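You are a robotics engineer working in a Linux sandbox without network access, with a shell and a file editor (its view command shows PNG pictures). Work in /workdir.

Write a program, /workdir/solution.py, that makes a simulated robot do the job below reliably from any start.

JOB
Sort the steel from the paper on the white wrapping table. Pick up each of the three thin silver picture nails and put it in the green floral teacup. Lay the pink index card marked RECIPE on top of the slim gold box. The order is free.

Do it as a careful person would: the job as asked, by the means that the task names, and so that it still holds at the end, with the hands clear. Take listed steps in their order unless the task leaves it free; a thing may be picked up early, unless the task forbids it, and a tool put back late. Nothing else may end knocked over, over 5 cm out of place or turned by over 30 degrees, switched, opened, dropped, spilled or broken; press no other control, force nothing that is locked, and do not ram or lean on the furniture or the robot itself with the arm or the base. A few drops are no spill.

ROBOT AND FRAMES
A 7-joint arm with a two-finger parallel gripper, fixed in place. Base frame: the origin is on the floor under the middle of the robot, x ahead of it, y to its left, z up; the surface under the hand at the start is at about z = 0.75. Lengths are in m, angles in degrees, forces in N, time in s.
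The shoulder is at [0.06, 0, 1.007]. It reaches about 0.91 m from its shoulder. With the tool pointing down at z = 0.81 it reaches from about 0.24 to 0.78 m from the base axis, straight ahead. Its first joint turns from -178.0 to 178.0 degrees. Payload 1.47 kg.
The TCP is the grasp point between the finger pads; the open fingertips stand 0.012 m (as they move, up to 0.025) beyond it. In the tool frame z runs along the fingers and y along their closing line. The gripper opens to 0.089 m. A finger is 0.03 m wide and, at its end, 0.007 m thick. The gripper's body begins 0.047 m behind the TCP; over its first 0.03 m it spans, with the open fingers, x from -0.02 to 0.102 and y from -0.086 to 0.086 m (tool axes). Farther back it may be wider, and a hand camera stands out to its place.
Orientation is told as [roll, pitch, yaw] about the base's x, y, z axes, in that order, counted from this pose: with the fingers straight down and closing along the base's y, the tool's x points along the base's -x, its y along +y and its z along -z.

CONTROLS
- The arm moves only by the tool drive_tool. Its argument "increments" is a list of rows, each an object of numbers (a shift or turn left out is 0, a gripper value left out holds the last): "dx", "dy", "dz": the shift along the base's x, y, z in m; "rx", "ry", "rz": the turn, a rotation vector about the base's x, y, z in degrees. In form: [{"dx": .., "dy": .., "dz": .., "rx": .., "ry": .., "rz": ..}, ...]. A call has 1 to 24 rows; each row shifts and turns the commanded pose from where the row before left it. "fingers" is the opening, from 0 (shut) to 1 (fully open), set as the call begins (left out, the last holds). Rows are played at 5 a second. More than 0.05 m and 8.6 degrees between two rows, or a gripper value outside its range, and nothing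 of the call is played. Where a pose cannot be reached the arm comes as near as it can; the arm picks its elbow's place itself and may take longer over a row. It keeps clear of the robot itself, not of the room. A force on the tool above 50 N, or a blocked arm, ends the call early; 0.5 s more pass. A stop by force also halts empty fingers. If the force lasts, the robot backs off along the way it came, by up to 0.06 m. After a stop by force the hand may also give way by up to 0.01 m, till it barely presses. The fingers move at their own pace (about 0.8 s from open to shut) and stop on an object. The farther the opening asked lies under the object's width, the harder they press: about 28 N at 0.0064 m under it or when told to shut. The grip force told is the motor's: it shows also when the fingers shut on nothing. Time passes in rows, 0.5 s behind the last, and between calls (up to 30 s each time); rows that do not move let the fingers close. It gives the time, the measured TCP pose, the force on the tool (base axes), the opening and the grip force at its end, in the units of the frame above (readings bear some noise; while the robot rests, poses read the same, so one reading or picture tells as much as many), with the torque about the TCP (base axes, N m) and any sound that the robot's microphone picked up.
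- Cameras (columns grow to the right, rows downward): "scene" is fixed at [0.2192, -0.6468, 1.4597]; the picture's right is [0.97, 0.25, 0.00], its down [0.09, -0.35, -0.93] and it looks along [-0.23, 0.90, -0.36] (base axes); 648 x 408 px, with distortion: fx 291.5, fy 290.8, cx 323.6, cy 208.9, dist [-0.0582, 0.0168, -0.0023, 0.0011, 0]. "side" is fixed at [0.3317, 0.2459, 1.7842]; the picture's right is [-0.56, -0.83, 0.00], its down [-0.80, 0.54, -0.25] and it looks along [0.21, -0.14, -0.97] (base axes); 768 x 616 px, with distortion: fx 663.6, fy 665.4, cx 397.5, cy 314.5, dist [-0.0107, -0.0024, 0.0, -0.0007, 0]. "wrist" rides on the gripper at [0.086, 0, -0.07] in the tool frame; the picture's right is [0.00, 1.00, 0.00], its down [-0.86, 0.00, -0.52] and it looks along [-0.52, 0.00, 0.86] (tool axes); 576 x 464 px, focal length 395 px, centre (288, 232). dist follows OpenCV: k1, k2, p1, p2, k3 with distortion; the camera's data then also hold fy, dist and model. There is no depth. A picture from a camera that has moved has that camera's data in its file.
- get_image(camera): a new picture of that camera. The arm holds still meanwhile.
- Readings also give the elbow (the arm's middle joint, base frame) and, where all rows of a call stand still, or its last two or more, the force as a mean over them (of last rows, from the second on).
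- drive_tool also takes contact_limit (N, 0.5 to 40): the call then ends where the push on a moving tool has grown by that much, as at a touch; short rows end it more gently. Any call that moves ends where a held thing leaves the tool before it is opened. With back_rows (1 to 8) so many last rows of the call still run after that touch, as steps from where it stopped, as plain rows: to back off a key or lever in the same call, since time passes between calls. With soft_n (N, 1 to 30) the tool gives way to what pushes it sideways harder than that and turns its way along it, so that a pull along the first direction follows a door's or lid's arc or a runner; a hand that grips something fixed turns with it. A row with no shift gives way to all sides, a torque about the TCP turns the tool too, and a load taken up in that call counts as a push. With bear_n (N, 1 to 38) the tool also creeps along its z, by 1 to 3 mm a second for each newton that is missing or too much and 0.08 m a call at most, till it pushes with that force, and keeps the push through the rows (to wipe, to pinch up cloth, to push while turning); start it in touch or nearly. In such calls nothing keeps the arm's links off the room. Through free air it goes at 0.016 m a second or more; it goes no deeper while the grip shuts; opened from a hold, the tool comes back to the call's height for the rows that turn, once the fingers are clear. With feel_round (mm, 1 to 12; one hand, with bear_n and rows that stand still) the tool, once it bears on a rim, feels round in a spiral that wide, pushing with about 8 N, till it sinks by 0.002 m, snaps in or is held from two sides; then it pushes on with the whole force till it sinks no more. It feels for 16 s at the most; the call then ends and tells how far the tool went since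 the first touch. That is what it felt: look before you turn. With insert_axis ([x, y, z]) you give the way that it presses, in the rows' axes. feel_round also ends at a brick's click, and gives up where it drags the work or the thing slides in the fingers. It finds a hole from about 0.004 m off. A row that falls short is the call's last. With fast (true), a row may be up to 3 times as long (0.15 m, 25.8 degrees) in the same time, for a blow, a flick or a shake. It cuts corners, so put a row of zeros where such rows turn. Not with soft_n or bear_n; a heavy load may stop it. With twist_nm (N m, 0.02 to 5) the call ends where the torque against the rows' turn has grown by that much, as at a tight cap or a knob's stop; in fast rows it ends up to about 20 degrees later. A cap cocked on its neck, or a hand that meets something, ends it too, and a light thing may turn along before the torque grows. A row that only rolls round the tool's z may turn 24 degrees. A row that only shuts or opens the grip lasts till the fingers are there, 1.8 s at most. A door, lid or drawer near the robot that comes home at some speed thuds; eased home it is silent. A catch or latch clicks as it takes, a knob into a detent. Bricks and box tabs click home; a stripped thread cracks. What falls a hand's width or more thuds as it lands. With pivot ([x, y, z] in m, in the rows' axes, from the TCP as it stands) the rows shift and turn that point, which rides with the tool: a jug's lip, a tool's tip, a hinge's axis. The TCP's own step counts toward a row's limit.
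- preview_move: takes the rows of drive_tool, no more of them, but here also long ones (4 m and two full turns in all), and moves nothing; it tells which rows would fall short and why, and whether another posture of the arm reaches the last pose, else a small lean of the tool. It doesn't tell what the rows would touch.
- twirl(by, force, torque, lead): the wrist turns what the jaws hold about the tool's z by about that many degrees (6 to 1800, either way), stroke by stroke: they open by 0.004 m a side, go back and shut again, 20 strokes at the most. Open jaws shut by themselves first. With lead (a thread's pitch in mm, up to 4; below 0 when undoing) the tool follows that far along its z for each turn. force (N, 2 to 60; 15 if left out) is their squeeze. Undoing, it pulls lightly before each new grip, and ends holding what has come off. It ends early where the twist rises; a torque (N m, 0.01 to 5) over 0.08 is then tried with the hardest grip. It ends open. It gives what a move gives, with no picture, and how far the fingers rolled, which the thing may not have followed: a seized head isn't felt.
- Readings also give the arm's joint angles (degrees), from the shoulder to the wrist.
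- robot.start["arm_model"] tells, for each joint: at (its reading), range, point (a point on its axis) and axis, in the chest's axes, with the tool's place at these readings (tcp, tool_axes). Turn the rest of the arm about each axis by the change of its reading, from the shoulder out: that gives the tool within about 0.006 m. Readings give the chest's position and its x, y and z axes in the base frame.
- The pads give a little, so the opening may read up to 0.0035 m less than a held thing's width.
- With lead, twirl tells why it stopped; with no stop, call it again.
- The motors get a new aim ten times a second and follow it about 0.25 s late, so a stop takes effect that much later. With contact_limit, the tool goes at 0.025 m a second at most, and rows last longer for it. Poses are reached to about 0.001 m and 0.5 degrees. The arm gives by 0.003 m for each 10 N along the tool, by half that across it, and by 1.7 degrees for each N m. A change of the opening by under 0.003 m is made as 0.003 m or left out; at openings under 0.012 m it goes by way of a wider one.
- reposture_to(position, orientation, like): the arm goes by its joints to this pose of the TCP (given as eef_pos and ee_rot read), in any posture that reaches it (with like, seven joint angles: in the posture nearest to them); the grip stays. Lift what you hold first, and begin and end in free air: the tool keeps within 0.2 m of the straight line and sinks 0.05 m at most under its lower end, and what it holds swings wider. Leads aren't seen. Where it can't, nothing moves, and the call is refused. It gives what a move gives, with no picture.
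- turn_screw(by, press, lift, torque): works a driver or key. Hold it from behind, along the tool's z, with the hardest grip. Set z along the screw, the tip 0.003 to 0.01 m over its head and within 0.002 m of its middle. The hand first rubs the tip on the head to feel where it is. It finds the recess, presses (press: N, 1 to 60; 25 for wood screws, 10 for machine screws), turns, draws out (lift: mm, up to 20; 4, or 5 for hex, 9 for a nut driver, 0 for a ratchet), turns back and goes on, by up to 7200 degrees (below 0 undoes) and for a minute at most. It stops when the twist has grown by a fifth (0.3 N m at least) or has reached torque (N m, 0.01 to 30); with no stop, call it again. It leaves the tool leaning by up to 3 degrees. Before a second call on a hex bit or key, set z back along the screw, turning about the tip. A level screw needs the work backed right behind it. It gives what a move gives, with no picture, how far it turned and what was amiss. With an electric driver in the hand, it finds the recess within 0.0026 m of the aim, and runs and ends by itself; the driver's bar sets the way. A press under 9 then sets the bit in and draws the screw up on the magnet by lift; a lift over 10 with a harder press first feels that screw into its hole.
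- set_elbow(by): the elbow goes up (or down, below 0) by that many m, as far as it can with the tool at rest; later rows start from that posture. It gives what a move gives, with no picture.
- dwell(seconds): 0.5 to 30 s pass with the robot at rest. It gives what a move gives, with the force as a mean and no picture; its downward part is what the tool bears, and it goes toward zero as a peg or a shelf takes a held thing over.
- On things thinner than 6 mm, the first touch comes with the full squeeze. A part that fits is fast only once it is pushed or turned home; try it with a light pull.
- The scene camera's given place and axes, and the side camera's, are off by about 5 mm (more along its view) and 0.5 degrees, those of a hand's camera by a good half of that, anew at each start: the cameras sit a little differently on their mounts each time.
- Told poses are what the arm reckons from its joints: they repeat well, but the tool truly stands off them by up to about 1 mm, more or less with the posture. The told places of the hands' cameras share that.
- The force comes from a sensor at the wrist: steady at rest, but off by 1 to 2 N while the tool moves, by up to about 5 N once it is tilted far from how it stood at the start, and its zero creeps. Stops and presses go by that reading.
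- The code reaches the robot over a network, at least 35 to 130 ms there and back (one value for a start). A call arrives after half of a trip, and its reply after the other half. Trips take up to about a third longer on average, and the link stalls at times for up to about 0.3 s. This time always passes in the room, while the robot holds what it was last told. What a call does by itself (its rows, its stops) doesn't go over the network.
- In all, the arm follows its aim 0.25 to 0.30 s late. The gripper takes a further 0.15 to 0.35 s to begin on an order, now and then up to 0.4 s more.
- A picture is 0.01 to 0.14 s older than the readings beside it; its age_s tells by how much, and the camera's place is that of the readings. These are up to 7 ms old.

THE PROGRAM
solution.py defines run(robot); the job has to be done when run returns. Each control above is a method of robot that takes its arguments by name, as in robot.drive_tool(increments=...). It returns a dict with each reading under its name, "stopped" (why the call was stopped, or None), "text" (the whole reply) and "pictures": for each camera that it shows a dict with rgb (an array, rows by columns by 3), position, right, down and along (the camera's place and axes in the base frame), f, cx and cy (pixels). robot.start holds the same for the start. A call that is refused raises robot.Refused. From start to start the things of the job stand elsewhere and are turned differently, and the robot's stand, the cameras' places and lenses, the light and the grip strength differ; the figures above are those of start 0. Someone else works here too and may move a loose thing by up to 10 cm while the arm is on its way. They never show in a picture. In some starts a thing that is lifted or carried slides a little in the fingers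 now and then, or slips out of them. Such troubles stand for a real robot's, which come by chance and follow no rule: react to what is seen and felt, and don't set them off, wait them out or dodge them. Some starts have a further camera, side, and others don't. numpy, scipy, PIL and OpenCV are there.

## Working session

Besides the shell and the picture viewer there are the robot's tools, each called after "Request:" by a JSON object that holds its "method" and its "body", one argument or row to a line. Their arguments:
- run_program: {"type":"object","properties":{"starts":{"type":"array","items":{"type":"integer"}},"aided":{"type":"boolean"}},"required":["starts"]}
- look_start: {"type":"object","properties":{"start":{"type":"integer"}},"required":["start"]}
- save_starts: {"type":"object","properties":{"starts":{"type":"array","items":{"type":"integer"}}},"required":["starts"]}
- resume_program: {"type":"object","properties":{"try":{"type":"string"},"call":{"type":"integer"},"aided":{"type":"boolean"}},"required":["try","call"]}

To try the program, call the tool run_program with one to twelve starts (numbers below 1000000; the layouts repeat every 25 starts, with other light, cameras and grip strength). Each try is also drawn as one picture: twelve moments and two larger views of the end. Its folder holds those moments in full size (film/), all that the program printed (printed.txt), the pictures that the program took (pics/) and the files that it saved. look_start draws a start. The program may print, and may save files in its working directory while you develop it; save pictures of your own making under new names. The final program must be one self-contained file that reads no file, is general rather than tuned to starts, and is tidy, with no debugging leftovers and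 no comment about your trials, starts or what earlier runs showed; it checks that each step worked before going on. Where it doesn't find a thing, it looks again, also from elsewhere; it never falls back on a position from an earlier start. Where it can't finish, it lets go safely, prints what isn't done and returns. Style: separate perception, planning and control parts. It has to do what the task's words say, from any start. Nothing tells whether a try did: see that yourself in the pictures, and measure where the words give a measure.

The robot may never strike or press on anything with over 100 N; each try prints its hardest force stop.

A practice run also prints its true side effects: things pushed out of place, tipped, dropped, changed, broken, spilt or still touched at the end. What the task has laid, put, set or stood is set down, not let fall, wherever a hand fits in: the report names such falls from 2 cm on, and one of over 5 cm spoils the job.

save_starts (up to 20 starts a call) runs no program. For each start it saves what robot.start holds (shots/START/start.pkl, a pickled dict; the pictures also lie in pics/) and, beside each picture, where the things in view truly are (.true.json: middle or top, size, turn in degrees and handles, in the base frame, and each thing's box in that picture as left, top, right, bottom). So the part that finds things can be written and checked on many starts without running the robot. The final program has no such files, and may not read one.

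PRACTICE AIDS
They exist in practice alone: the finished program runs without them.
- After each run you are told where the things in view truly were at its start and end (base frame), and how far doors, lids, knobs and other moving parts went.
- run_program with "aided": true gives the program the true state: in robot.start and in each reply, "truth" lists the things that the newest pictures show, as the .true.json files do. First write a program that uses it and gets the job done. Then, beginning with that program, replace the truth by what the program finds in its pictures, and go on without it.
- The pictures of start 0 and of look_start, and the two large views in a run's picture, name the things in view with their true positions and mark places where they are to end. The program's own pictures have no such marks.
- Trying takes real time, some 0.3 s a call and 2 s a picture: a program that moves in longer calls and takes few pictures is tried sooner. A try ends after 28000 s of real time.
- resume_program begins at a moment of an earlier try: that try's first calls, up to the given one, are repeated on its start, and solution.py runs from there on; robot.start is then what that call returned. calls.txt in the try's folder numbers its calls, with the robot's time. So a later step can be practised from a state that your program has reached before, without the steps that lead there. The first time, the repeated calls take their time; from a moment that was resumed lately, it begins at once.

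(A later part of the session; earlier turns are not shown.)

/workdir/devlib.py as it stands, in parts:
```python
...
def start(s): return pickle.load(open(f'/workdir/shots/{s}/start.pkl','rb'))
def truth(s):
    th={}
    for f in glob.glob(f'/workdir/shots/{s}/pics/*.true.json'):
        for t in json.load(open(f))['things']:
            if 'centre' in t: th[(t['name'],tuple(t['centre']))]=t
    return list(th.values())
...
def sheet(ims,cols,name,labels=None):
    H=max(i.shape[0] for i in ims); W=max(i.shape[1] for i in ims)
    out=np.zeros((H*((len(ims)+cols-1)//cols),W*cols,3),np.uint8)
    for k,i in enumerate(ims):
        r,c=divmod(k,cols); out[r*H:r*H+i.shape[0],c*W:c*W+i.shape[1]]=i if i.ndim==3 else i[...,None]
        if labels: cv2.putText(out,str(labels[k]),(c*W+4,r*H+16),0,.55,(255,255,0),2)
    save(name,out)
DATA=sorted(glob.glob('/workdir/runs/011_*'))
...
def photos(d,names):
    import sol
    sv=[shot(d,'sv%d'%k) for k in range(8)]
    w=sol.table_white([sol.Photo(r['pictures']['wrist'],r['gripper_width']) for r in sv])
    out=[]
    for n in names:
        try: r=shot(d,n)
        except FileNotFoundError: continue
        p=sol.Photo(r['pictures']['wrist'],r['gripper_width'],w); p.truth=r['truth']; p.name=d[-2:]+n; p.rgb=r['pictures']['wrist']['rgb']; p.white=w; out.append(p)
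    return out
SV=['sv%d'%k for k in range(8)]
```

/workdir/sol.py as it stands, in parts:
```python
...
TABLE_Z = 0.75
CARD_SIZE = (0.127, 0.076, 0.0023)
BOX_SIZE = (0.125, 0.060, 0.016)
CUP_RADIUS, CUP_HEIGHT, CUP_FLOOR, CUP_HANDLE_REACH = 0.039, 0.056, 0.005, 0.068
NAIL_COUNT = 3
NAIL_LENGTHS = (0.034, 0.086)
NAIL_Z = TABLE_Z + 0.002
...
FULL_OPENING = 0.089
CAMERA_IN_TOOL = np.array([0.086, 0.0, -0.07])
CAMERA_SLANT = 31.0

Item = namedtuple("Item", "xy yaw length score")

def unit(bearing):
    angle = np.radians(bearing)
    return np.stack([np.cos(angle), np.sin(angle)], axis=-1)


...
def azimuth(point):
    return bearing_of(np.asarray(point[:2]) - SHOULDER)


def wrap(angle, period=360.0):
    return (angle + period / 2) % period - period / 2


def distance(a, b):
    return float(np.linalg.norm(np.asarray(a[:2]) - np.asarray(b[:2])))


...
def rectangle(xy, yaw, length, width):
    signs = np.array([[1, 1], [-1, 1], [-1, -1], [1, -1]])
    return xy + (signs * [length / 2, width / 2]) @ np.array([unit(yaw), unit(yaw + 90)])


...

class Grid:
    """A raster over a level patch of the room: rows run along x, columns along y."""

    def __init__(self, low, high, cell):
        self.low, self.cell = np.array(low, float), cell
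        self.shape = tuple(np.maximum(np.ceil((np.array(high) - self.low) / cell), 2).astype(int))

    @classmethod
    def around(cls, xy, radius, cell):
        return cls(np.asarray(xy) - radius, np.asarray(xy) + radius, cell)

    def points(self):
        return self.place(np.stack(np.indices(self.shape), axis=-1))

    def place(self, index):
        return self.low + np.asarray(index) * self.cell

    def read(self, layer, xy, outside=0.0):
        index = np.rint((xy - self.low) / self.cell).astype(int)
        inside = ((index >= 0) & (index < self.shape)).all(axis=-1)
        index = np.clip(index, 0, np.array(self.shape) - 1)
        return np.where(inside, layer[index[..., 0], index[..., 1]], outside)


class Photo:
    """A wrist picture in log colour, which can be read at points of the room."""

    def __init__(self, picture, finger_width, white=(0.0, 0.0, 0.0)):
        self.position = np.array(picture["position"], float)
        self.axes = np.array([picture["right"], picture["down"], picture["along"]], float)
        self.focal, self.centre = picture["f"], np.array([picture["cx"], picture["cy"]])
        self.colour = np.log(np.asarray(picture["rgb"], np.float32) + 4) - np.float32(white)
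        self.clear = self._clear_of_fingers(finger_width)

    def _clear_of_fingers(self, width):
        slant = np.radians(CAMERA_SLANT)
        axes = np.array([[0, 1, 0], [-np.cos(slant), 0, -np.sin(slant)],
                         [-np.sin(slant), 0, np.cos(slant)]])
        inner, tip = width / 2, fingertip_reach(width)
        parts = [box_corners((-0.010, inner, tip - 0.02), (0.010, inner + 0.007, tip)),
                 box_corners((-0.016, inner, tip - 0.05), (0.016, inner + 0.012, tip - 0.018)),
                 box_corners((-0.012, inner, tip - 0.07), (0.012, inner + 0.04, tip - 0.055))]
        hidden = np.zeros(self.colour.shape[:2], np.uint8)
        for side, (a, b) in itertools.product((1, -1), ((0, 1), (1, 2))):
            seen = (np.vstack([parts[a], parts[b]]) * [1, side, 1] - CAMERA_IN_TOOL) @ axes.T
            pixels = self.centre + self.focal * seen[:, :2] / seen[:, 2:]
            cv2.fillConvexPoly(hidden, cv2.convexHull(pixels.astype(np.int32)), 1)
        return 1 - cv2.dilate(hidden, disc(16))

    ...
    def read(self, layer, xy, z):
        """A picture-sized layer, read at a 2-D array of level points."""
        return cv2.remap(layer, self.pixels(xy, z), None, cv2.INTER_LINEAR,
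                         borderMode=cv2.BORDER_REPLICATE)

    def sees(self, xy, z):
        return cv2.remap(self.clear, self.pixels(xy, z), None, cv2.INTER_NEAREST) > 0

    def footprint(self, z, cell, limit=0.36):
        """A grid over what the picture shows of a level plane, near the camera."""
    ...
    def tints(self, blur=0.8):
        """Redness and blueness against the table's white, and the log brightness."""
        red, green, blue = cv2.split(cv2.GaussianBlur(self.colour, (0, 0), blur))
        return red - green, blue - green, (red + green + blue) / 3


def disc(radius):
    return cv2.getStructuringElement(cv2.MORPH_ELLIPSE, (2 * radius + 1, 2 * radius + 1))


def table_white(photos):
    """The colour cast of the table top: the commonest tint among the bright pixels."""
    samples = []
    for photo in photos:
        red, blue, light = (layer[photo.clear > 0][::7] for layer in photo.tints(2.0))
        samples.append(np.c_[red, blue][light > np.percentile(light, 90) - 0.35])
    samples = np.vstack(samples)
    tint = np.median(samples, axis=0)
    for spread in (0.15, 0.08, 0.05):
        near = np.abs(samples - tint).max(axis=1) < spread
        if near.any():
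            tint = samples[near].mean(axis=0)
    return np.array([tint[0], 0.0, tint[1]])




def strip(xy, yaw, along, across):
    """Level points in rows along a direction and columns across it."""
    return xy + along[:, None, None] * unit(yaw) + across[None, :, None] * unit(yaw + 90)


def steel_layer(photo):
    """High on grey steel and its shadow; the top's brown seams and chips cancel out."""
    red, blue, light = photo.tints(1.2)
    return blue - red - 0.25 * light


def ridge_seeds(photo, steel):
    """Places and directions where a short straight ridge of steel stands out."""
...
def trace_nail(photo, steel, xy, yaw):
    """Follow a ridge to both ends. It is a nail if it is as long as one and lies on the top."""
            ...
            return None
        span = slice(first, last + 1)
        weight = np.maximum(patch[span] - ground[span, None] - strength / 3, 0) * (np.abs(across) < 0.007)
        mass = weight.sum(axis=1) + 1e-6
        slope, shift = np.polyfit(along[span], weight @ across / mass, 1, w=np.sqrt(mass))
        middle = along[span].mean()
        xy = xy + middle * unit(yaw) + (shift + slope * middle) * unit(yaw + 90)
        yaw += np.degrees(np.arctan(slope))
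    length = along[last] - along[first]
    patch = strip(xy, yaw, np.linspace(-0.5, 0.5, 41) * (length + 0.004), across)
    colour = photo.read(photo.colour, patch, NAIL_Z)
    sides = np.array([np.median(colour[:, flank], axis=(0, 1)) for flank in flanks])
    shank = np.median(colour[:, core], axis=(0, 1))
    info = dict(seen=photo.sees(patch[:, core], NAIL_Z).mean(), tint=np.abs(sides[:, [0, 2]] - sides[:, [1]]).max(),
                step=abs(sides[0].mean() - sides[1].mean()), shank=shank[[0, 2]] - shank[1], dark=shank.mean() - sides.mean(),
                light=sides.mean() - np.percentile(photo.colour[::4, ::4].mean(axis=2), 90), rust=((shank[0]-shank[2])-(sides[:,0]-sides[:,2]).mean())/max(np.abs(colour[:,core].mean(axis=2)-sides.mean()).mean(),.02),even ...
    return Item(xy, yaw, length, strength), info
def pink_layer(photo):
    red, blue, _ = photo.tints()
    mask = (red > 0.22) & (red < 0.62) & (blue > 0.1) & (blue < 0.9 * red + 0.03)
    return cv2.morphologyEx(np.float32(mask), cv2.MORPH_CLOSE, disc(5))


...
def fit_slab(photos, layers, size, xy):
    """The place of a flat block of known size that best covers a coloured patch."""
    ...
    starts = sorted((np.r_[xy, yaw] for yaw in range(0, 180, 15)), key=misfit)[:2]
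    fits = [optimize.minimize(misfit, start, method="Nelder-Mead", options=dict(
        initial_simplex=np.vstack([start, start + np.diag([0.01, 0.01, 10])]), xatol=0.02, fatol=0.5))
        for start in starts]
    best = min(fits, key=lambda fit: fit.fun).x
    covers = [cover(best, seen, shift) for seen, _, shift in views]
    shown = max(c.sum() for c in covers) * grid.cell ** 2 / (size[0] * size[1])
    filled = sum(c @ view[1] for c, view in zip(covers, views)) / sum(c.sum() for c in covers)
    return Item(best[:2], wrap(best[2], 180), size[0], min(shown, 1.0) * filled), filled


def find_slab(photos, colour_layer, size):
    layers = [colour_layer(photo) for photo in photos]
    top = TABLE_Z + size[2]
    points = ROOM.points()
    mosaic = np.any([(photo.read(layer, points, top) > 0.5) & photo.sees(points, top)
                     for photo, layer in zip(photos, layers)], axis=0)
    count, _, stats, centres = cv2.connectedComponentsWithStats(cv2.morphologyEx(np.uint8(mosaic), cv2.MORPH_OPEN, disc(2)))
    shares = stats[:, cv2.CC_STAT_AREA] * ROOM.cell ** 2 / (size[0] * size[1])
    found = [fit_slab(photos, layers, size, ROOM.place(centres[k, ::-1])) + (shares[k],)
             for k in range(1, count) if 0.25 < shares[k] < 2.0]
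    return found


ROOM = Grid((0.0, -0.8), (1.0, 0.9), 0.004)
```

View /workdir/view/a.png

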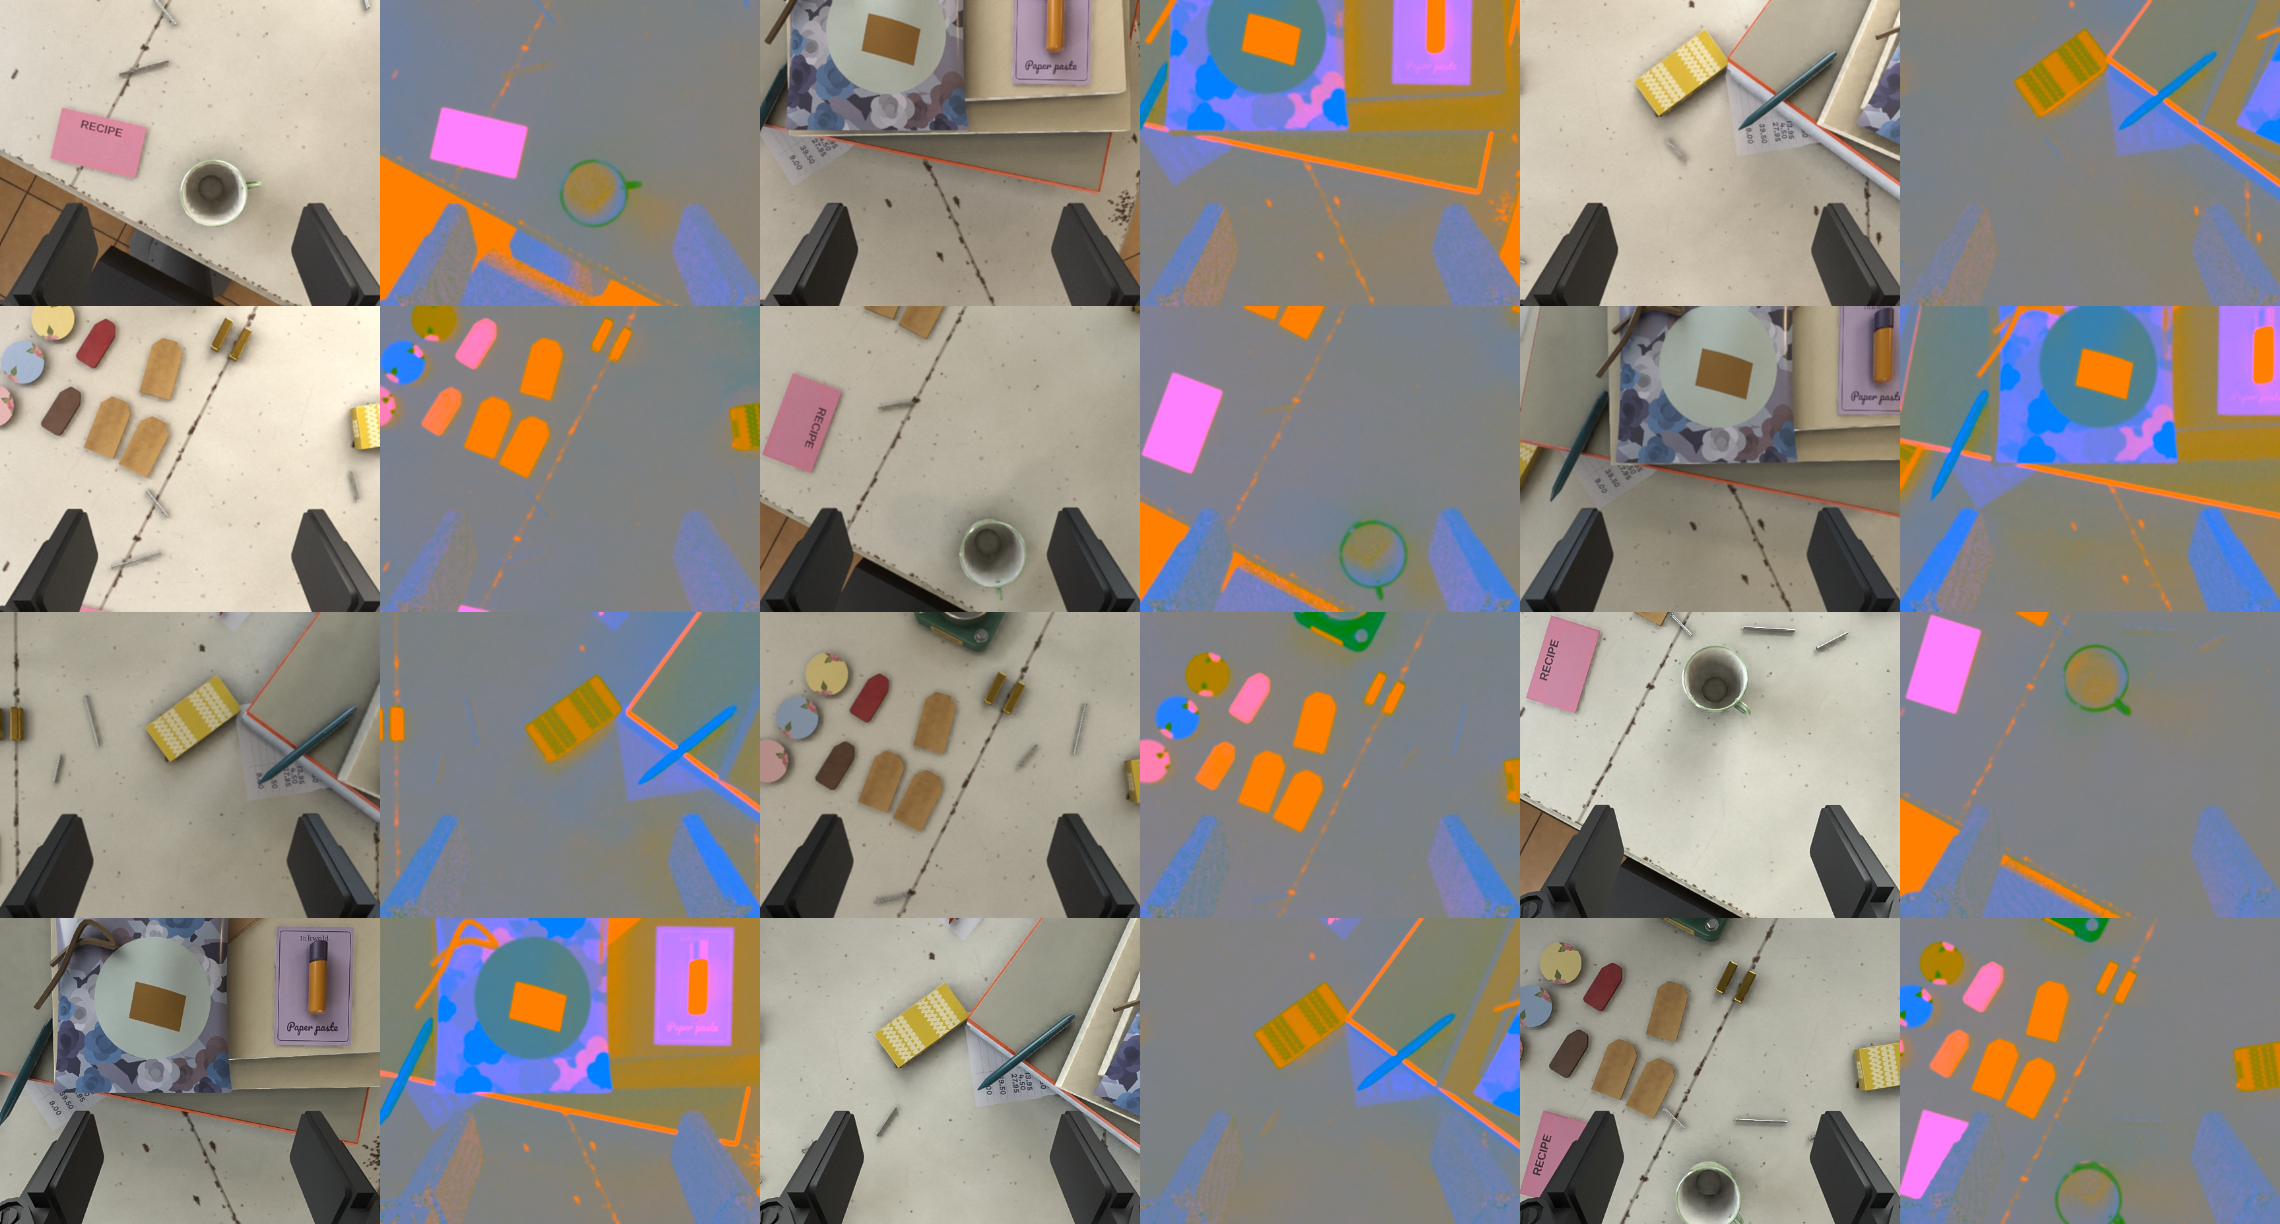

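```bash
cd /workdir && python - <<'E'
s=open('src/b_photo.py').read()
s=s.replace('''    def __init__(self, picture, finger_width, white=(0.0, 0.0, 0.0)):
        self.position = np.array(picture["position"], float)
        self.axes = np.array([picture["right"], picture["down"], picture["along"]], float)
        self.focal, self.centre = picture["f"], np.array([picture["cx"], picture["cy"]])
        self.colour = np.log(np.asarray(picture["rgb"], np.float32) + 4) - np.float32(white)
        self.clear = self._clear_of_fingers(finger_width)

    def _clear_of_fingers(self, width):''','''    def __init__(self, picture, finger_width, calibration=UNCALIBRATED):
        self.axes = np.array([picture["right"], picture["down"], picture["along"]], float)
        self.position = np.array(picture["position"], float) + calibration.shift @ self.axes
        self.focal, self.centre = picture["f"], np.array([picture["cx"], picture["cy"]])
        self.colour = np.float32(np.log(picture["rgb"] + 4.0) - calibration.white)
        self.clear = self._clear_of_fingers(finger_width, calibration.shift)

    def _clear_of_fingers(self, width, shift):''')
s=s.replace("- CAMERA_IN_TOOL) @ axes.T\n","- CAMERA_IN_TOOL) @ axes.T - shift\n")
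s=s.replace("cv2.dilate(hidden, disc(16))","cv2.dilate(hidden, disc(10))")
s=s.replace('''class Grid:''','''Calibration = namedtuple("Calibration", "white shift")
UNCALIBRATED = Calibration(np.zeros(3), np.zeros(3))


class Grid:''')
s=s.replace('''class Photo:''','''ROOM = Grid((0.0, -0.8), (1.05, 0.95), 0.004)


class Photo:''')
s=s.replace('''        return red - green, blue - green, (red + green + blue) / 3
''','''        light = (red + green + blue) / 3
        return red - green, blue - green, light - np.float32(np.percentile(light[::4, ::4], 90))
''').replace("and the log brightness.","and the brightness against its light.")
s=s.replace("[light > np.percentile(light, 90) - 0.35]","[light > -0.35]")
s+='''

def camera_shift(photos):
    """How far the camera sits off its told place, from where it sees the open fingertips."""
    dark = np.median([photo.tints()[2] for photo in photos], axis=0) < -0.6
    photo = photos[0]
    dark &= cv2.erode(photo.clear, disc(14)) == 0
    tips = []
    for side in (-1, 1):
        rows, columns = np.nonzero(dark & (side * (np.arange(dark.shape[1]) - photo.centre[0]) > 0))
        if len(rows) < 1000:
            return np.zeros(3)
        tips.append([columns[rows < rows.min() + 6].mean(), rows.min()])
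    rays = (np.array(tips) - photo.centre) / photo.focal
    seen = np.r_[rays.mean(axis=0), 1] * FINGERTIP_SPACING / (rays[1, 0] - rays[0, 0])
    shift = FINGERTIPS_IN_CAMERA - seen
    return shift if np.linalg.norm(shift) < 0.013 and abs(tips[0][1] - tips[1][1]) < 6 else np.zeros(3)


def calibrate(pictures):
    """Colour cast and camera place, from pictures of the table taken with the hand open."""
    photos = [Photo(picture, FULL_OPENING) for picture in pictures]
    return Calibration(table_white(photos), camera_shift(photos))


def mosaic(photos, layers, z):
    """Where on the room's grid any of the pictures has its layer set."""
    points = ROOM.points()
    return np.any([(photo.read(layer, points, z) > 0.5) & photo.sees(points, z)
                   for photo, layer in zip(photos, layers)], axis=0)
'''
open('src/b_photo.py','w').write(s)
s=open('src/a_common.py').read()
s=s.replace("CAMERA_SLANT = 31.0\n","CAMERA_SLANT = 31.0\nFINGERTIPS_IN_CAMERA, FINGERTIP_SPACING = np.array([0.0, 0.0186, 0.1032]), 0.0958\n")
open('src/a_common.py','w').write(s)
s=open('src/c_nails.py').read()
a=s.index("    length = along[last] - along[first]")
s=s[:a]+'''    nail = Item(xy, wrap(yaw, 180), along[last] - along[first], strength)
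    even = np.percentile(ridge[span], 20) > 0.5 * strength
    return nail if even and NAIL_LENGTHS[0] < nail.length < NAIL_LENGTHS[1] else None


def looks_like_nail(photo, nail):
    """Wholly in view, grey rather than brown, and with plain table top on either side."""
    across = np.arange(-11, 12) * 0.001
    points = strip(nail.xy, nail.yaw, np.linspace(-0.5, 0.5, 41) * (nail.length + 0.008), across)
    colour = photo.read(photo.colour, points, NAIL_Z)
    shank = np.median(colour[:, 8:15], axis=(0, 1))
    sides = np.median([colour[:, :4], colour[:, -4:]], axis=(1, 2))
    change = shank - sides.mean(axis=0)
    return bool(photo.sees(points[:, 8:15], NAIL_Z).all()
                and np.abs(sides - sides[:, [1]]).max() < 0.07
                and abs(sides[0, 1] - sides[1, 1]) < 0.35
                and np.abs(shank - shank[1]).max() < 0.09
                and change[0] - change[2] < 0.02 + 0.13 * abs(change[1]))


def find_nails(photos, cup):
    """The nails that lie on the open table top, the clearest first."""
    sightings = []
    for photo in photos:
        steel, bare = steel_layer(photo), bare_layer(photo)
        for xy, yaw in ridge_seeds(photo, steel):
            if photo.read(bare, xy[None, None], NAIL_Z).item() < 0.5:
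                continue
            nail = trace_nail(photo, steel, xy, yaw)
            if nail and looks_like_nail(photo, nail) and not (cup and behind_cup(photo, cup, nail.xy)):
                sightings.append(nail)
    nails = []
    for nail in sorted(sightings, key=lambda n: -n.score * min(n.length, 0.042)):
        if not any(same_nail(nail, other) for other in nails):
            nails.append(nail)
    return nails


def same_nail(a, b):
    offset = a.xy - b.xy
    return (abs(offset @ unit(b.yaw + 90)) < 0.006 and abs(offset @ unit(b.yaw)) < 0.03
            and abs(wrap(a.yaw - b.yaw, 180)) < 20)


def behind_cup(photo, cup, xy):
    """Whether the line of sight to a point of the table passes through the cup's mouth."""
    share = CUP_HEIGHT / (photo.position[2] - TABLE_Z)
    return distance(xy + share * (photo.position[:2] - xy), cup.xy) < CUP_RADIUS + 0.003
'''
open('src/c_nails.py','w').write(s)
s=open('src/d_things.py').read()
a=s.index("    return Item(best[:2]")
s=s[:a]+'''    return Item(best[:2], wrap(best[2], 180), size[0], min(shown, 1.0) * filled)


def find_slab(photos, colour_layer, size):
    """The best fitting block; its score is the share of it that shows its colour."""
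    layers = [colour_layer(photo) for photo in photos]
    patches = cv2.morphologyEx(np.uint8(mosaic(photos, layers, TABLE_Z + size[2])), cv2.MORPH_OPEN, disc(2))
    _, _, stats, centres = cv2.connectedComponentsWithStats(patches)
    shares = stats[1:, cv2.CC_STAT_AREA] * ROOM.cell ** 2 / (size[0] * size[1])
    fits = [fit_slab(photos, layers, size, ROOM.place(centre[::-1]))
            for centre, share in zip(centres[1:], shares) if 0.3 < share < 2.0]
    return max((fit for fit in fits if fit.score > 0.4), key=lambda fit: fit.score, default=None)


def find_card(photos):
    return find_slab(photos, pink_layer, CARD_SIZE)


def find_box(photos):
    return find_slab(photos, gold_layer, BOX_SIZE)


def find_cup(photos):
    """The cup by the thin green ring of its rim; its yaw is the bearing of the handle."""
    return max(filter(None, map(find_rim, photos)), key=lambda cup: cup.score, default=None)


def find_rim(photo):
    rim_z = TABLE_Z + CUP_HEIGHT
    green = np.clip(-photo.tints(0.6)[0], -0.02, 0.1)
    grid = photo.footprint(rim_z, 0.001, limit=0.3)
    points = grid.points()
    seen = np.float32(photo.sees(points, rim_z))
    flat = photo.read(green, points, rim_z) * seen
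    radii = np.hypot(*(np.indices((103, 103)) - 51)) * grid.cell

    def ring_mean(radius):
        kernel = np.float32(np.exp(-((radii - radius) / 0.0015) ** 2))
        total, share = (cv2.filter2D(layer, -1, kernel / kernel.sum(), borderType=cv2.BORDER_CONSTANT)
                        for layer in (flat, seen))
        return total / np.maximum(share, 0.6)

    response = ring_mean(CUP_RADIUS) - np.maximum(ring_mean(CUP_RADIUS - 0.006), ring_mean(CUP_RADIUS + 0.009))
    peak = np.unravel_index(np.argmax(response), response.shape)
    if response[peak] < 0.03:
        return None
    xy, bearings = grid.place(peak), np.arange(0, 360, 5.0)
    spokes = xy + np.linspace(0.05, 0.058, 5)[:, None, None] * unit(bearings)
    handle = (photo.read(green, spokes, rim_z - 0.01) * photo.sees(spokes, rim_z - 0.01)).mean(axis=0)
    whole = photo.sees(xy + CUP_RADIUS * unit(bearings)[None], rim_z).mean()
    return Item(xy, bearings[np.argmax(handle)] if handle.max() > 0.05 else None, 2 * CUP_RADIUS,
                response[peak] * whole)


def bare_layer(photo):
    """The open table top, with the card on it: the largest stretch that has its colour."""
    red, blue, light = photo.tints(1.2)
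    broad_red, broad_blue, broad_light = (
        cv2.medianBlur(np.uint8(np.clip(layer * scale + 128, 0, 255)), 9) / scale - 128 / scale
        for layer, scale in ((red, 250), (blue, 250), (light, 60)))
    plain = ((np.abs(red) < 0.2) & (np.abs(broad_red) < 0.08) & (broad_blue > -0.2) & (broad_blue < 0.1)
             & (broad_light > -0.9))
    plain = np.uint8(plain) | cv2.dilate(np.uint8(pink_layer(photo)), disc(4))
    labels, count = ndimage.label(plain & photo.clear)
    largest = labels == 1 + np.argmax(np.bincount(labels.ravel(), minlength=2)[1:])
    holes, _ = ndimage.label(~largest)
    speck = (0.018 * photo.focal / (photo.position[2] - TABLE_Z)) ** 2
    return np.float32(largest | (np.bincount(holes.ravel()) < speck)[holes])


class TableMap:
    """The outline of the table top, and a cautious height for whatever stands on it."""

    def __init__(self, photos, cup, box):
        bare = mosaic(photos, [bare_layer(photo) for photo in photos], TABLE_Z)
        points = ROOM.points()
        if cup:
            bare |= np.linalg.norm(points - cup.xy, axis=-1) < CUP_RADIUS + 0.018
        bare = cv2.morphologyEx(np.uint8(bare), cv2.MORPH_OPEN, disc(2))
        self.top = np.zeros(ROOM.shape, np.uint8)
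        cv2.fillConvexPoly(self.top, cv2.convexHull(cv2.findNonZero(bare)), 1)
        clutter = cv2.morphologyEx(cv2.erode(self.top, disc(2)) & (1 - bare), cv2.MORPH_OPEN, disc(1))
        bulky = clutter.copy()
        if box:
            local = (points - box.xy) @ np.array([unit(box.yaw), unit(box.yaw + 90)]).T
            bulky[(np.abs(local) < np.array(BOX_SIZE[:2]) / 2 + 0.008).all(axis=-1)] = 0
        labels, _ = ndimage.label(cv2.morphologyEx(bulky, cv2.MORPH_OPEN, disc(3)))
        areas = np.bincount(labels.ravel()) * ROOM.cell ** 2
        tall = (areas > 0.008)[labels] & (labels > 0)
        self.height = np.where(tall, TALL_HEIGHT, clutter * LOW_HEIGHT)
'''
open('src/d_things.py','w').write(s)
s=open('src/a_common.py').read()
s=s.replace("NAIL_COUNT = 3\n","LOW_HEIGHT, TALL_HEIGHT = 0.016, 0.155\nNAIL_COUNT = 3\n")
open('src/a_common.py','w').write(s)
s=open('devlib.py').read()
s=s.replace("w=sol.table_white([sol.Photo(r['pictures']['wrist'],r['gripper_width']) for r in sv])","w=sol.calibrate([r['pictures']['wrist'] for r in sv])")
open('devlib.py','w').write(s)
E
./build.sh
cat > t_all.py <<'E'
from devlib import *
import sol,time
np.set_printoptions(linewidth=200,precision=1,suppress=True)
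ims=[]
for d in DATA:
    ps=photos(d,SV+['box','card','cup']); sv=ps[:8]
    T={}
    for p in sv:
        for t in p.truth: T[t['name'],t.get('size',[0])[0]]=t
    def tr(n): return [t for k,t in T.items() if k[0]==n]
    t0=time.time(); cup=sol.find_cup(sv); t1=time.time(); nails=sol.find_nails(sv,cup); t2=time.time(); card=sol.find_card(sv); box=sol.find_box(sv); t3=time.time(); m=sol.TableMap(sv,cup,box); t4=time.time()
    c=tr('floral teacup')[0]; cc=np.array(c['centre'][:2])-.014*sol.unit(c['yaw'])
    cup2=sol.find_cup([ps[10]])
    print(d[-2:],'shift',ps[0].white.shift*1e3,'cup',(cup.xy-cc)*1e3,(cup2.xy-cc)*1e3,'%.3f %.3f'%(cup.score,cup2.score),cup.yaw,cup2.yaw,c['yaw']%360,'card',(card.xy-tr('index card')[0]['centre'][:2])*1e3,'box',(box.xy-tr('slim gold box')[0]['centre'][:2])*1e3,np.diff([t0,t1,t2,t3,t4]))
    print('    others',[ '%.3f'%r.score for r in map(sol.find_rim,sv) if r and sol.distance(r.xy,cc)>.01],end=' nails ')
    for n in nails:
        t=min(tr('picture nail'),key=lambda t:sol.distance(t['centre'],n.xy)); print((n.xy-t['centre'][:2])*1e3,'%.0f/%.0f %.3f'%(n.length*1e3,t['size'][0]*1e3,n.score),end=' | ')
    print()
    im=np.dstack([m.top*120+(m.height>0)*120,m.top*120+(m.height==sol.LOW_HEIGHT)*120,m.top*120]).astype(np.uint8)
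    ix=lambda xy:tuple(int(v) for v in ((xy-sol.ROOM.low)/sol.ROOM.cell)[::-1])
    cv2.circle(im,ix(cup.xy),10,(0,255,0),1); cv2.polylines(im,[np.array([ix(q) for q in sol.rectangle(card.xy,card.yaw,.127,.076)])],True,(255,0,255))
    for n in nails: cv2.circle(im,ix(n.xy),2,(0,0,255),-1)
    cv2.circle(im,ix(np.array([.06,0])),3,(255,255,255),-1)
    ims.append(cv2.resize(im[::-1,::-1],None,fx=1.3,fy=1.3))
sheet(ims,4,'view/a.png',[d[-2:] for d in DATA])
E
python t_all.py
```

```text
25 shift [-1.9 -1.2 -0.3] cup [ 3.  -2.5] [ 3.7 -2.1] 0.052 0.048 310.0 305.0 308.0 card [ 1.9 -1.4] box [ 2.7 -3.1] [1.2 2.2 1.2 0.4]
    others [] nails [-0.5 -2.5] 44/42 0.083 | [ 0.8 -1.5] 77/75 0.081 | [ 0.6 -1.1] 50/50 0.071 | [   1.3 -233.1] 69/42 0.013 | 
26 shift [-3.5  0.3 -0.7] cup [-1.7  0.4] [0.8 2.2] 0.040 0.046 105.0 110.0 103.0 card [-0.4 -2.3] box [ 0.4 -3.1] [1.1 2.1 1.1 0.4]
    others [] nails [-4.9 -3.6] 73/75 0.111 | [-1.6 -2. ] 50/50 0.086 | [-1.4 -1.2] 44/42 0.074 | [  98.9 -364.7] 45/50 0.025 | 
32 shift [ 2.3  0.9 -0.3] cup [-0.7 -2.4] [-0.2 -0.5] 0.041 0.053 200.0 None 203.0 card [ 0.1 -0.6] box [0.6 0.1] [1.1 2.  1.2 0.4]
    others [] nails [-1.4  0.9] 42/42 0.076 | [-0.4 -0.3] 76/75 0.074 | [-0.9  1.2] 50/50 0.053 | 
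34 shift [ 0.7 -0.3  0.5] cup [-0.   2.2] [2.4 2.4] 0.061 0.052 70.0 75.0 72.0 card [ 0.7 -1.1] box [ 0.9 -3.3] [1.1 1.9 1.1 0.4]
    others [] nails [-0.2 -0.6] 42/42 0.072 | [-0.5 -2.5] 78/75 0.065 | [-0.5 -1. ] 51/50 0.060 | 
39 shift [ 0.1 -0.7 -0.4] cup [ 0.1 -1.9] [ 0.5 -2.1] 0.060 0.053 220.0 220.0 218.0 card [0.4 0.1] box [2.  0.7] [1.  2.  1.2 0.4]
    others [] nails [2.3 0.4] 52/50 0.090 | [1.1 1.2] 77/75 0.082 | [-1.9  0.2] 44/42 0.064 | 
43 shift [-0.3 -2.3  3.6] cup [2.6 3.2] [3.7 0.1] 0.064 0.054 20.0 20.0 18.0 card [-0.8  0.4] box [ 0.8 -3.7] [1.1 2.  1.  0.4]
    others [] nails [0.5 1.9] 51/50 0.089 | [-0.1 -0.7] 78/75 0.068 | [ 1.  -0.5] 44/42 0.054 | 
44 shift [ 0.4 -2.2  2.5] cup [0.1 0.7] [0.2 0.8] 0.054 0.055 155.0 160.0 154.0 card [ 1.2 -0.9] box [ 1.6 -1.4] [1.  1.9 1.2 0.4]
    others [] nails [-0.9 -1.5] 44/42 0.083 | [ 0.7 -0.7] 50/50 0.075 | [-0.2 -0.3] 78/75 0.054 | [-177.5 -187.9] 51/50 0.013 | 
45 shift [ 3.4  1.2 -1. ] cup [ 0. -1.] [-0.6 -0.1] 0.041 0.052 None 195.0 198.0 card [-0.1  0. ] box [ 0.9 -0.4] [1.1 2.  1.  0.4]
    others [] nails [0.2 0.3] 79/75 0.069 | [ 2.4 -1.1] 51/50 0.067 | [-0.7 -0.6] 46/42 0.046 | [ 127.3 -371. ] 62/75 0.013 | 
46 shift [2.6 0.7 2.8] cup [ 0.3 -2.2] [ 2.4 -1.7] 0.057 0.049 305.0 300.0 304.0 card [ 0.3 -1.5] box [-0.1 -2.7] [1.  1.9 0.9 0.4]
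    others [] nails [-0.5 -1.7] 51/50 0.101 | [-0.8 -1.1] 75/75 0.094 | [ 0.9 -1.7] 44/42 0.073 | 
48 shift [-3.   2.2 -4.9] cup [ 0.2 -2. ] [ 1. -2.] 0.047 0.048 255.0 255.0 255.0 card [ 1.7 -1.1] box [ 0.7 -2.7] [1.1 2.3 1.1 0.4]
    others [] nails [-0.8 -2.3] 75/75 0.100 | [-2.3 -3.1] 50/50 0.094 | [ 0.5 -0.3] 46/42 0.047 | 
```

View /workdir/view/a.png

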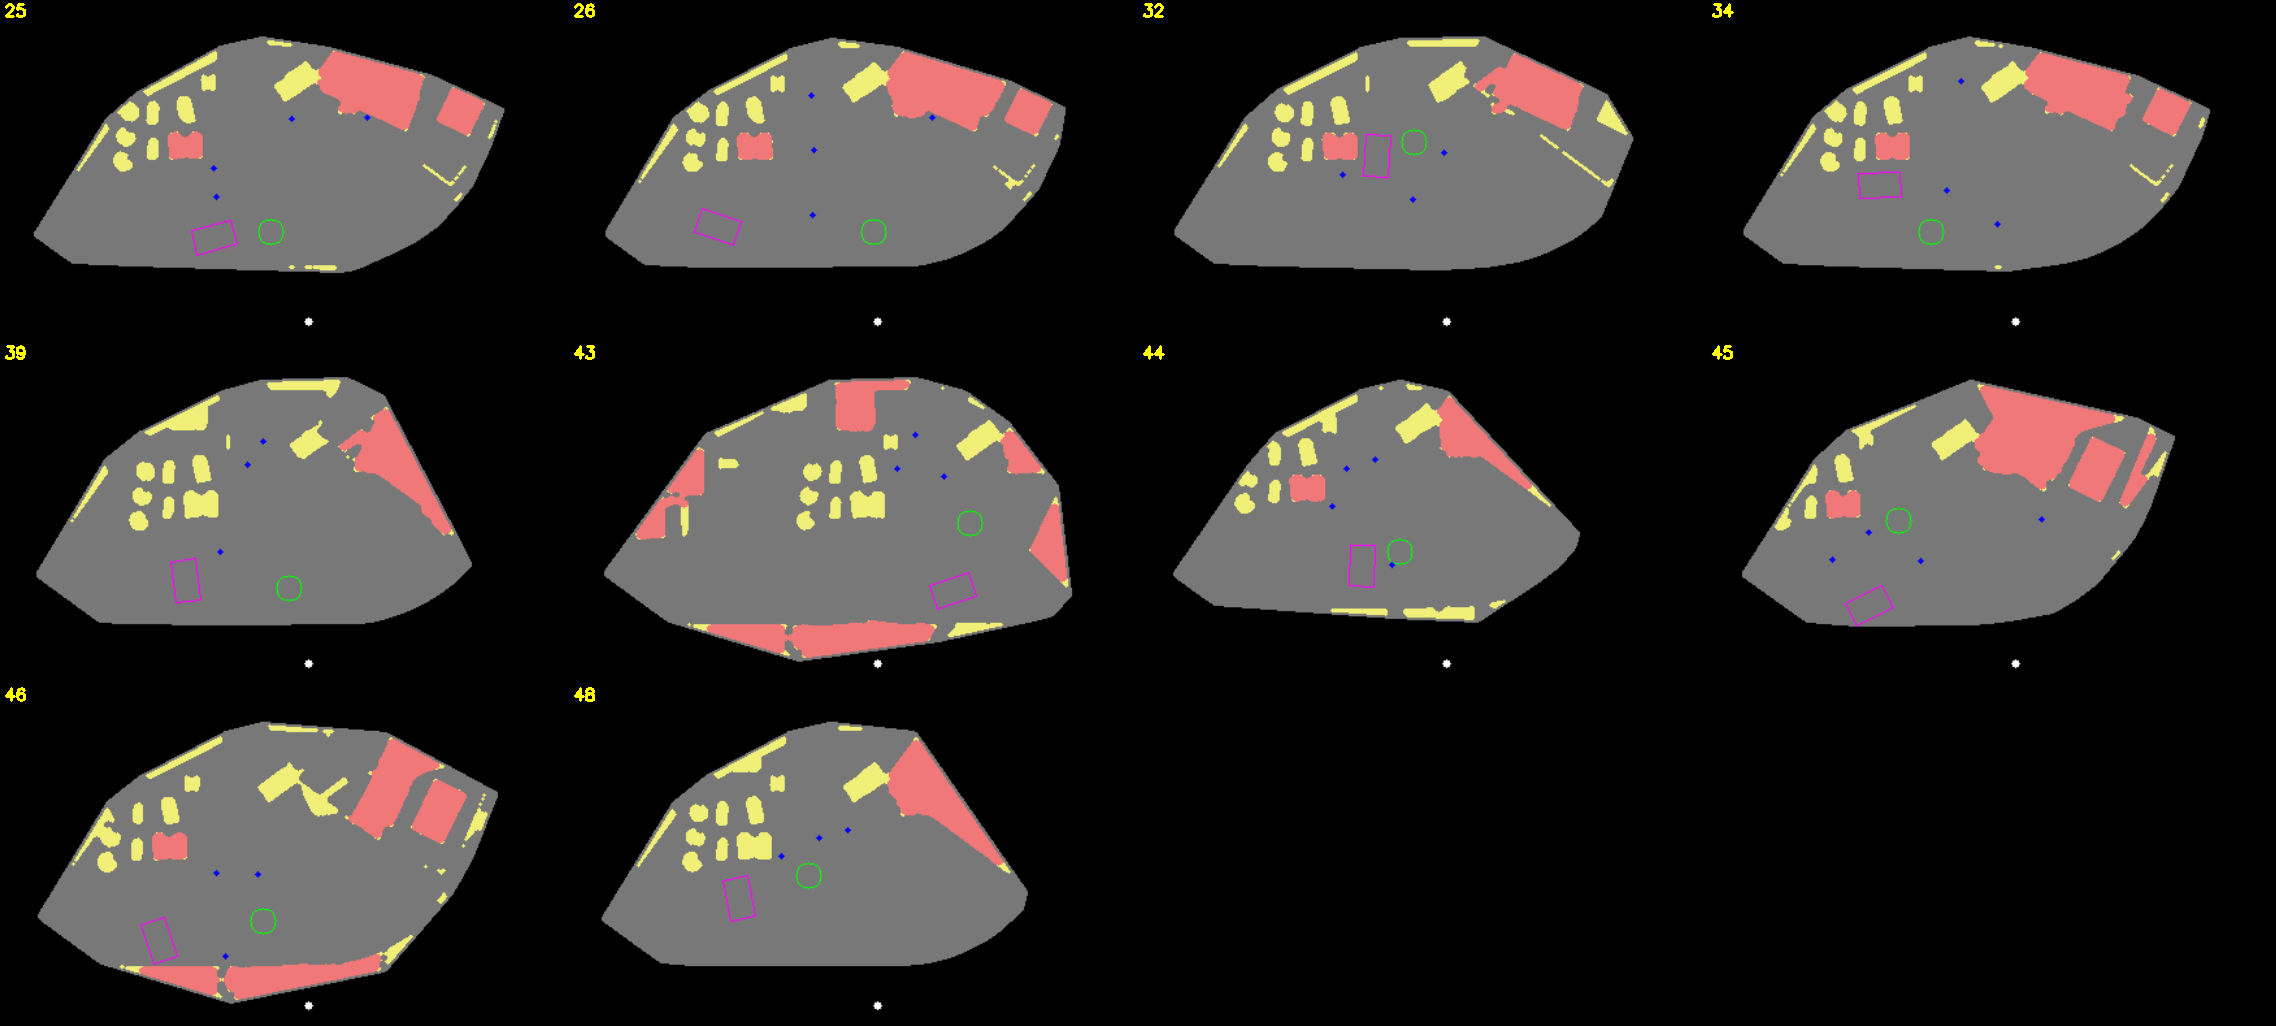

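```bash
cd /workdir && cat kin.py && python - <<'E'
from devlib import *
s=start(0); import pprint; pprint.pprint(s['arm_model'],width=200)
import sol
for k in range(25):
    T=truth(k); b=[t for t in T if t['name']=='slim gold box']; c=[t for t in T if t['name']=='floral teacup']; cd=[t for t in T if t['name']=='index card']
    o=''
    for t in T:
        if t['name']=='picture nail':
            r=sol.distance(t['centre'],sol.SHOULDER)
            if r>.66 or r<.3: o+=' nail%.0f r=%.3f rel=%.0f'%(t['size'][0]*1e3,r,sol.wrap(t['yaw']-sol.azimuth(t['centre']),180))
    print(k,'box',b and b[0]['centre'][:2],'cup',c and c[0]['centre'][:2],'card',cd and (cd[0]['centre'][:2],cd[0]['yaw']),o)
E
```

```text
class Kin:
    def __init__(s,start):
        m=start['arm_model']; c=np.array(start['chest position']); C=np.array(start['chest axes']).T
        s.at=np.radians(m['at']); s.lim=np.radians(m['range'])
        s.pt=np.array(m['point'])@C.T+c; s.ax=np.array(m['axis'])@C.T; s.ax/=np.linalg.norm(s.ax,axis=1)[:,None]
        s.tcp=np.array(start['eef_pos']); s.R=rpy(*start['ee_rot'])
    def fk(s,q):
        R=np.eye(3); t=np.zeros(3); P=[];X=[]
        for i in range(7):
            P.append(R@s.pt[i]+t); X.append(R@s.ax[i])
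            r=cv2.Rodrigues(s.ax[i]*(q[i]-s.at[i]))[0]
            t=t+R@(s.pt[i]-r@s.pt[i]); R=R@r
        return R@s.tcp+t,R@s.R,np.array(P),np.array(X)
    def ik(s,p,R,q,n=80,w3=0):
        q=np.array(q,float)
        for k in range(n):
            t,Q,P,X=s.fk(q)
            e=np.r_[p-t,.3*cv2.Rodrigues(R@Q.T)[0].ravel()]
            J=np.vstack([np.cross(X,t-P).T,.3*X.T])
            Ji=J.T@np.linalg.inv(J@J.T+1e-4*np.eye(6))
            d=Ji@e
            mid=s.lim.mean(1); half=(s.lim[:,1]-s.lim[:,0])/2
            g=-((q-mid)/half)**5*.3; g[2]-=w3*q[2]
            if k<n-15: d+=(np.eye(7)-Ji@J)@g
            d*=min(1,.4/np.abs(d).max())
            q=np.clip(q+d,s.lim[:,0],s.lim[:,1])
        return q,np.linalg.norm(e)
def level(heading,pitch,side):
    """tool z toward heading, pitched down; camera on the left (side=1) or right"""
    h,p=np.radians([heading,pitch])
    z=np.array([np.cos(h)*np.cos(p),np.sin(h)*np.cos(p),-np.sin(p)]); x=side*np.array([-np.sin(h),np.cos(h),0])
    return np.column_stack([x,np.cross(z,x),z])
{'at': [-39.15, -17.83, 15.19, 110.36, 4.94, 86.9, 155.41],
 'axis': [[0.0, 0.0, 1.0], [0.6314, 0.7755, 0.0], [-0.2375, 0.1934, 0.9519], [0.416, 0.9058, -0.0802], [0.9056, -0.4207, -0.054], [0.4215, 0.9068, 0.0058], [0.0025, 0.0052, -1.0]],
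 'point': [[0.06, 0.0, 0.0], [0.06, 0.0, 0.0], [-0.0096, 0.0567, 0.2789], [0.0365, 0.0369, 0.2944], [0.3531, -0.1033, 0.3531], [0.3531, -0.1033, 0.3531], [0.4222, -0.1348, 0.2561]],
 'range': [[-175.0, 175.0], [-116.0, 118.0], [-175.0, 175.0], [-3.0, 181.0], [-175.0, 175.0], [-95.0, 178.0], [-175.0, 175.0]],
 'slides': [False, False, False, False, False, False, False],
 'tcp': [0.4226, -0.1341, 0.1063],
 'tool_axes': [[-1.0, 0.0061, -0.0024], [0.0061, 1.0, 0.0052], [0.0025, 0.0052, -1.0]]}
0 box [0.795, 0.043] cup [0.345, 0.11] card ([0.319, 0.294], -75.0) 
1 box [0.795, 0.043] cup [0.337, 0.028] card ([0.355, 0.497], 71.0)  nail75 r=0.734 rel=-48
2 box [0.745, 0.143] cup [0.364, 0.163] card ([0.305, 0.546], 141.0) 
3 box [0.745, 0.193] cup [0.264, 0.224] card ([0.352, 0.397], 103.0) 
4 box [0.795, -0.007] cup [0.411, -0.031] card ([0.298, 0.261], -175.0) 
5 box [0.745, 0.043] cup [0.405, 0.195] card ([0.282, 0.424], -163.0)  nail50 r=0.712 rel=-30
6 box [0.795, -0.007] cup [0.39, 0.085] card ([0.297, 0.352], -147.0) 
7 box [0.795, -0.007] cup [0.601, 0.099] card ([0.572, 0.217], -4.0) 
8 box [0.745, -0.007] cup [0.449, 0.023] card ([0.265, 0.313], -146.0)  nail75 r=0.294 rel=-19
9 box [0.795, 0.043] cup [0.343, 0.274] card ([0.481, 0.42], 93.0)  nail75 r=0.764 rel=-74
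10 box [0.745, 0.143] cup [0.287, 0.137] card ([0.407, 0.432], 176.0) 
11 box [0.745, 0.093] cup [0.291, 0.111] card ([0.261, 0.449], 52.0)  nail50 r=0.693 rel=22
12 box [0.745, -0.007] cup [0.325, 0.014] card ([0.371, 0.31], 48.0)  nail50 r=0.663 rel=-76
13 box [0.795, 0.043] cup [0.357, 0.092] card ([0.296, 0.335], -99.0)  nail42 r=0.715 rel=55
14 box [0.745, -0.007] cup [0.281, 0.055] card ([0.316, 0.38], -173.0)  nail75 r=0.698 rel=3
15 box [0.795, 0.143] cup [0.525, 0.259] card ([0.361, 0.269], -68.0) 
16 box [0.795, 0.093] cup [0.361, 0.271] card ([0.342, 0.387], -169.0)  nail42 r=0.722 rel=-32
17 box [0.795, 0.043] cup [0.454, 0.131] card ([0.429, 0.38], -18.0)  nail50 r=0.694 rel=-72 nail42 r=0.289 rel=-67
18 box [0.745, -0.307] cup [0.505, -0.281] card ([0.288, -0.23], -72.0)  nail50 r=0.713 rel=79
19 box [0.795, 0.093] cup [0.393, 0.151] card ([0.361, 0.264], -2.0)  nail42 r=0.668 rel=-62 nail75 r=0.678 rel=-50
20 box [0.745, 0.193] cup [0.489, 0.357] card ([0.24, 0.452], 117.0) 
21 box [0.745, 0.093] cup [0.329, 0.134] card ([0.261, 0.463], 18.0) 
22 box [0.745, 0.043] cup [0.37, 0.096] card ([0.409, 0.242], 33.0)  nail42 r=0.677 rel=-45
23 box [0.745, 0.043] cup [0.46, 0.201] card ([0.391, 0.428], 11.0) 
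24 box [0.745, 0.043] cup [0.403, 0.216] card ([0.251, 0.328], -168.0) 
```

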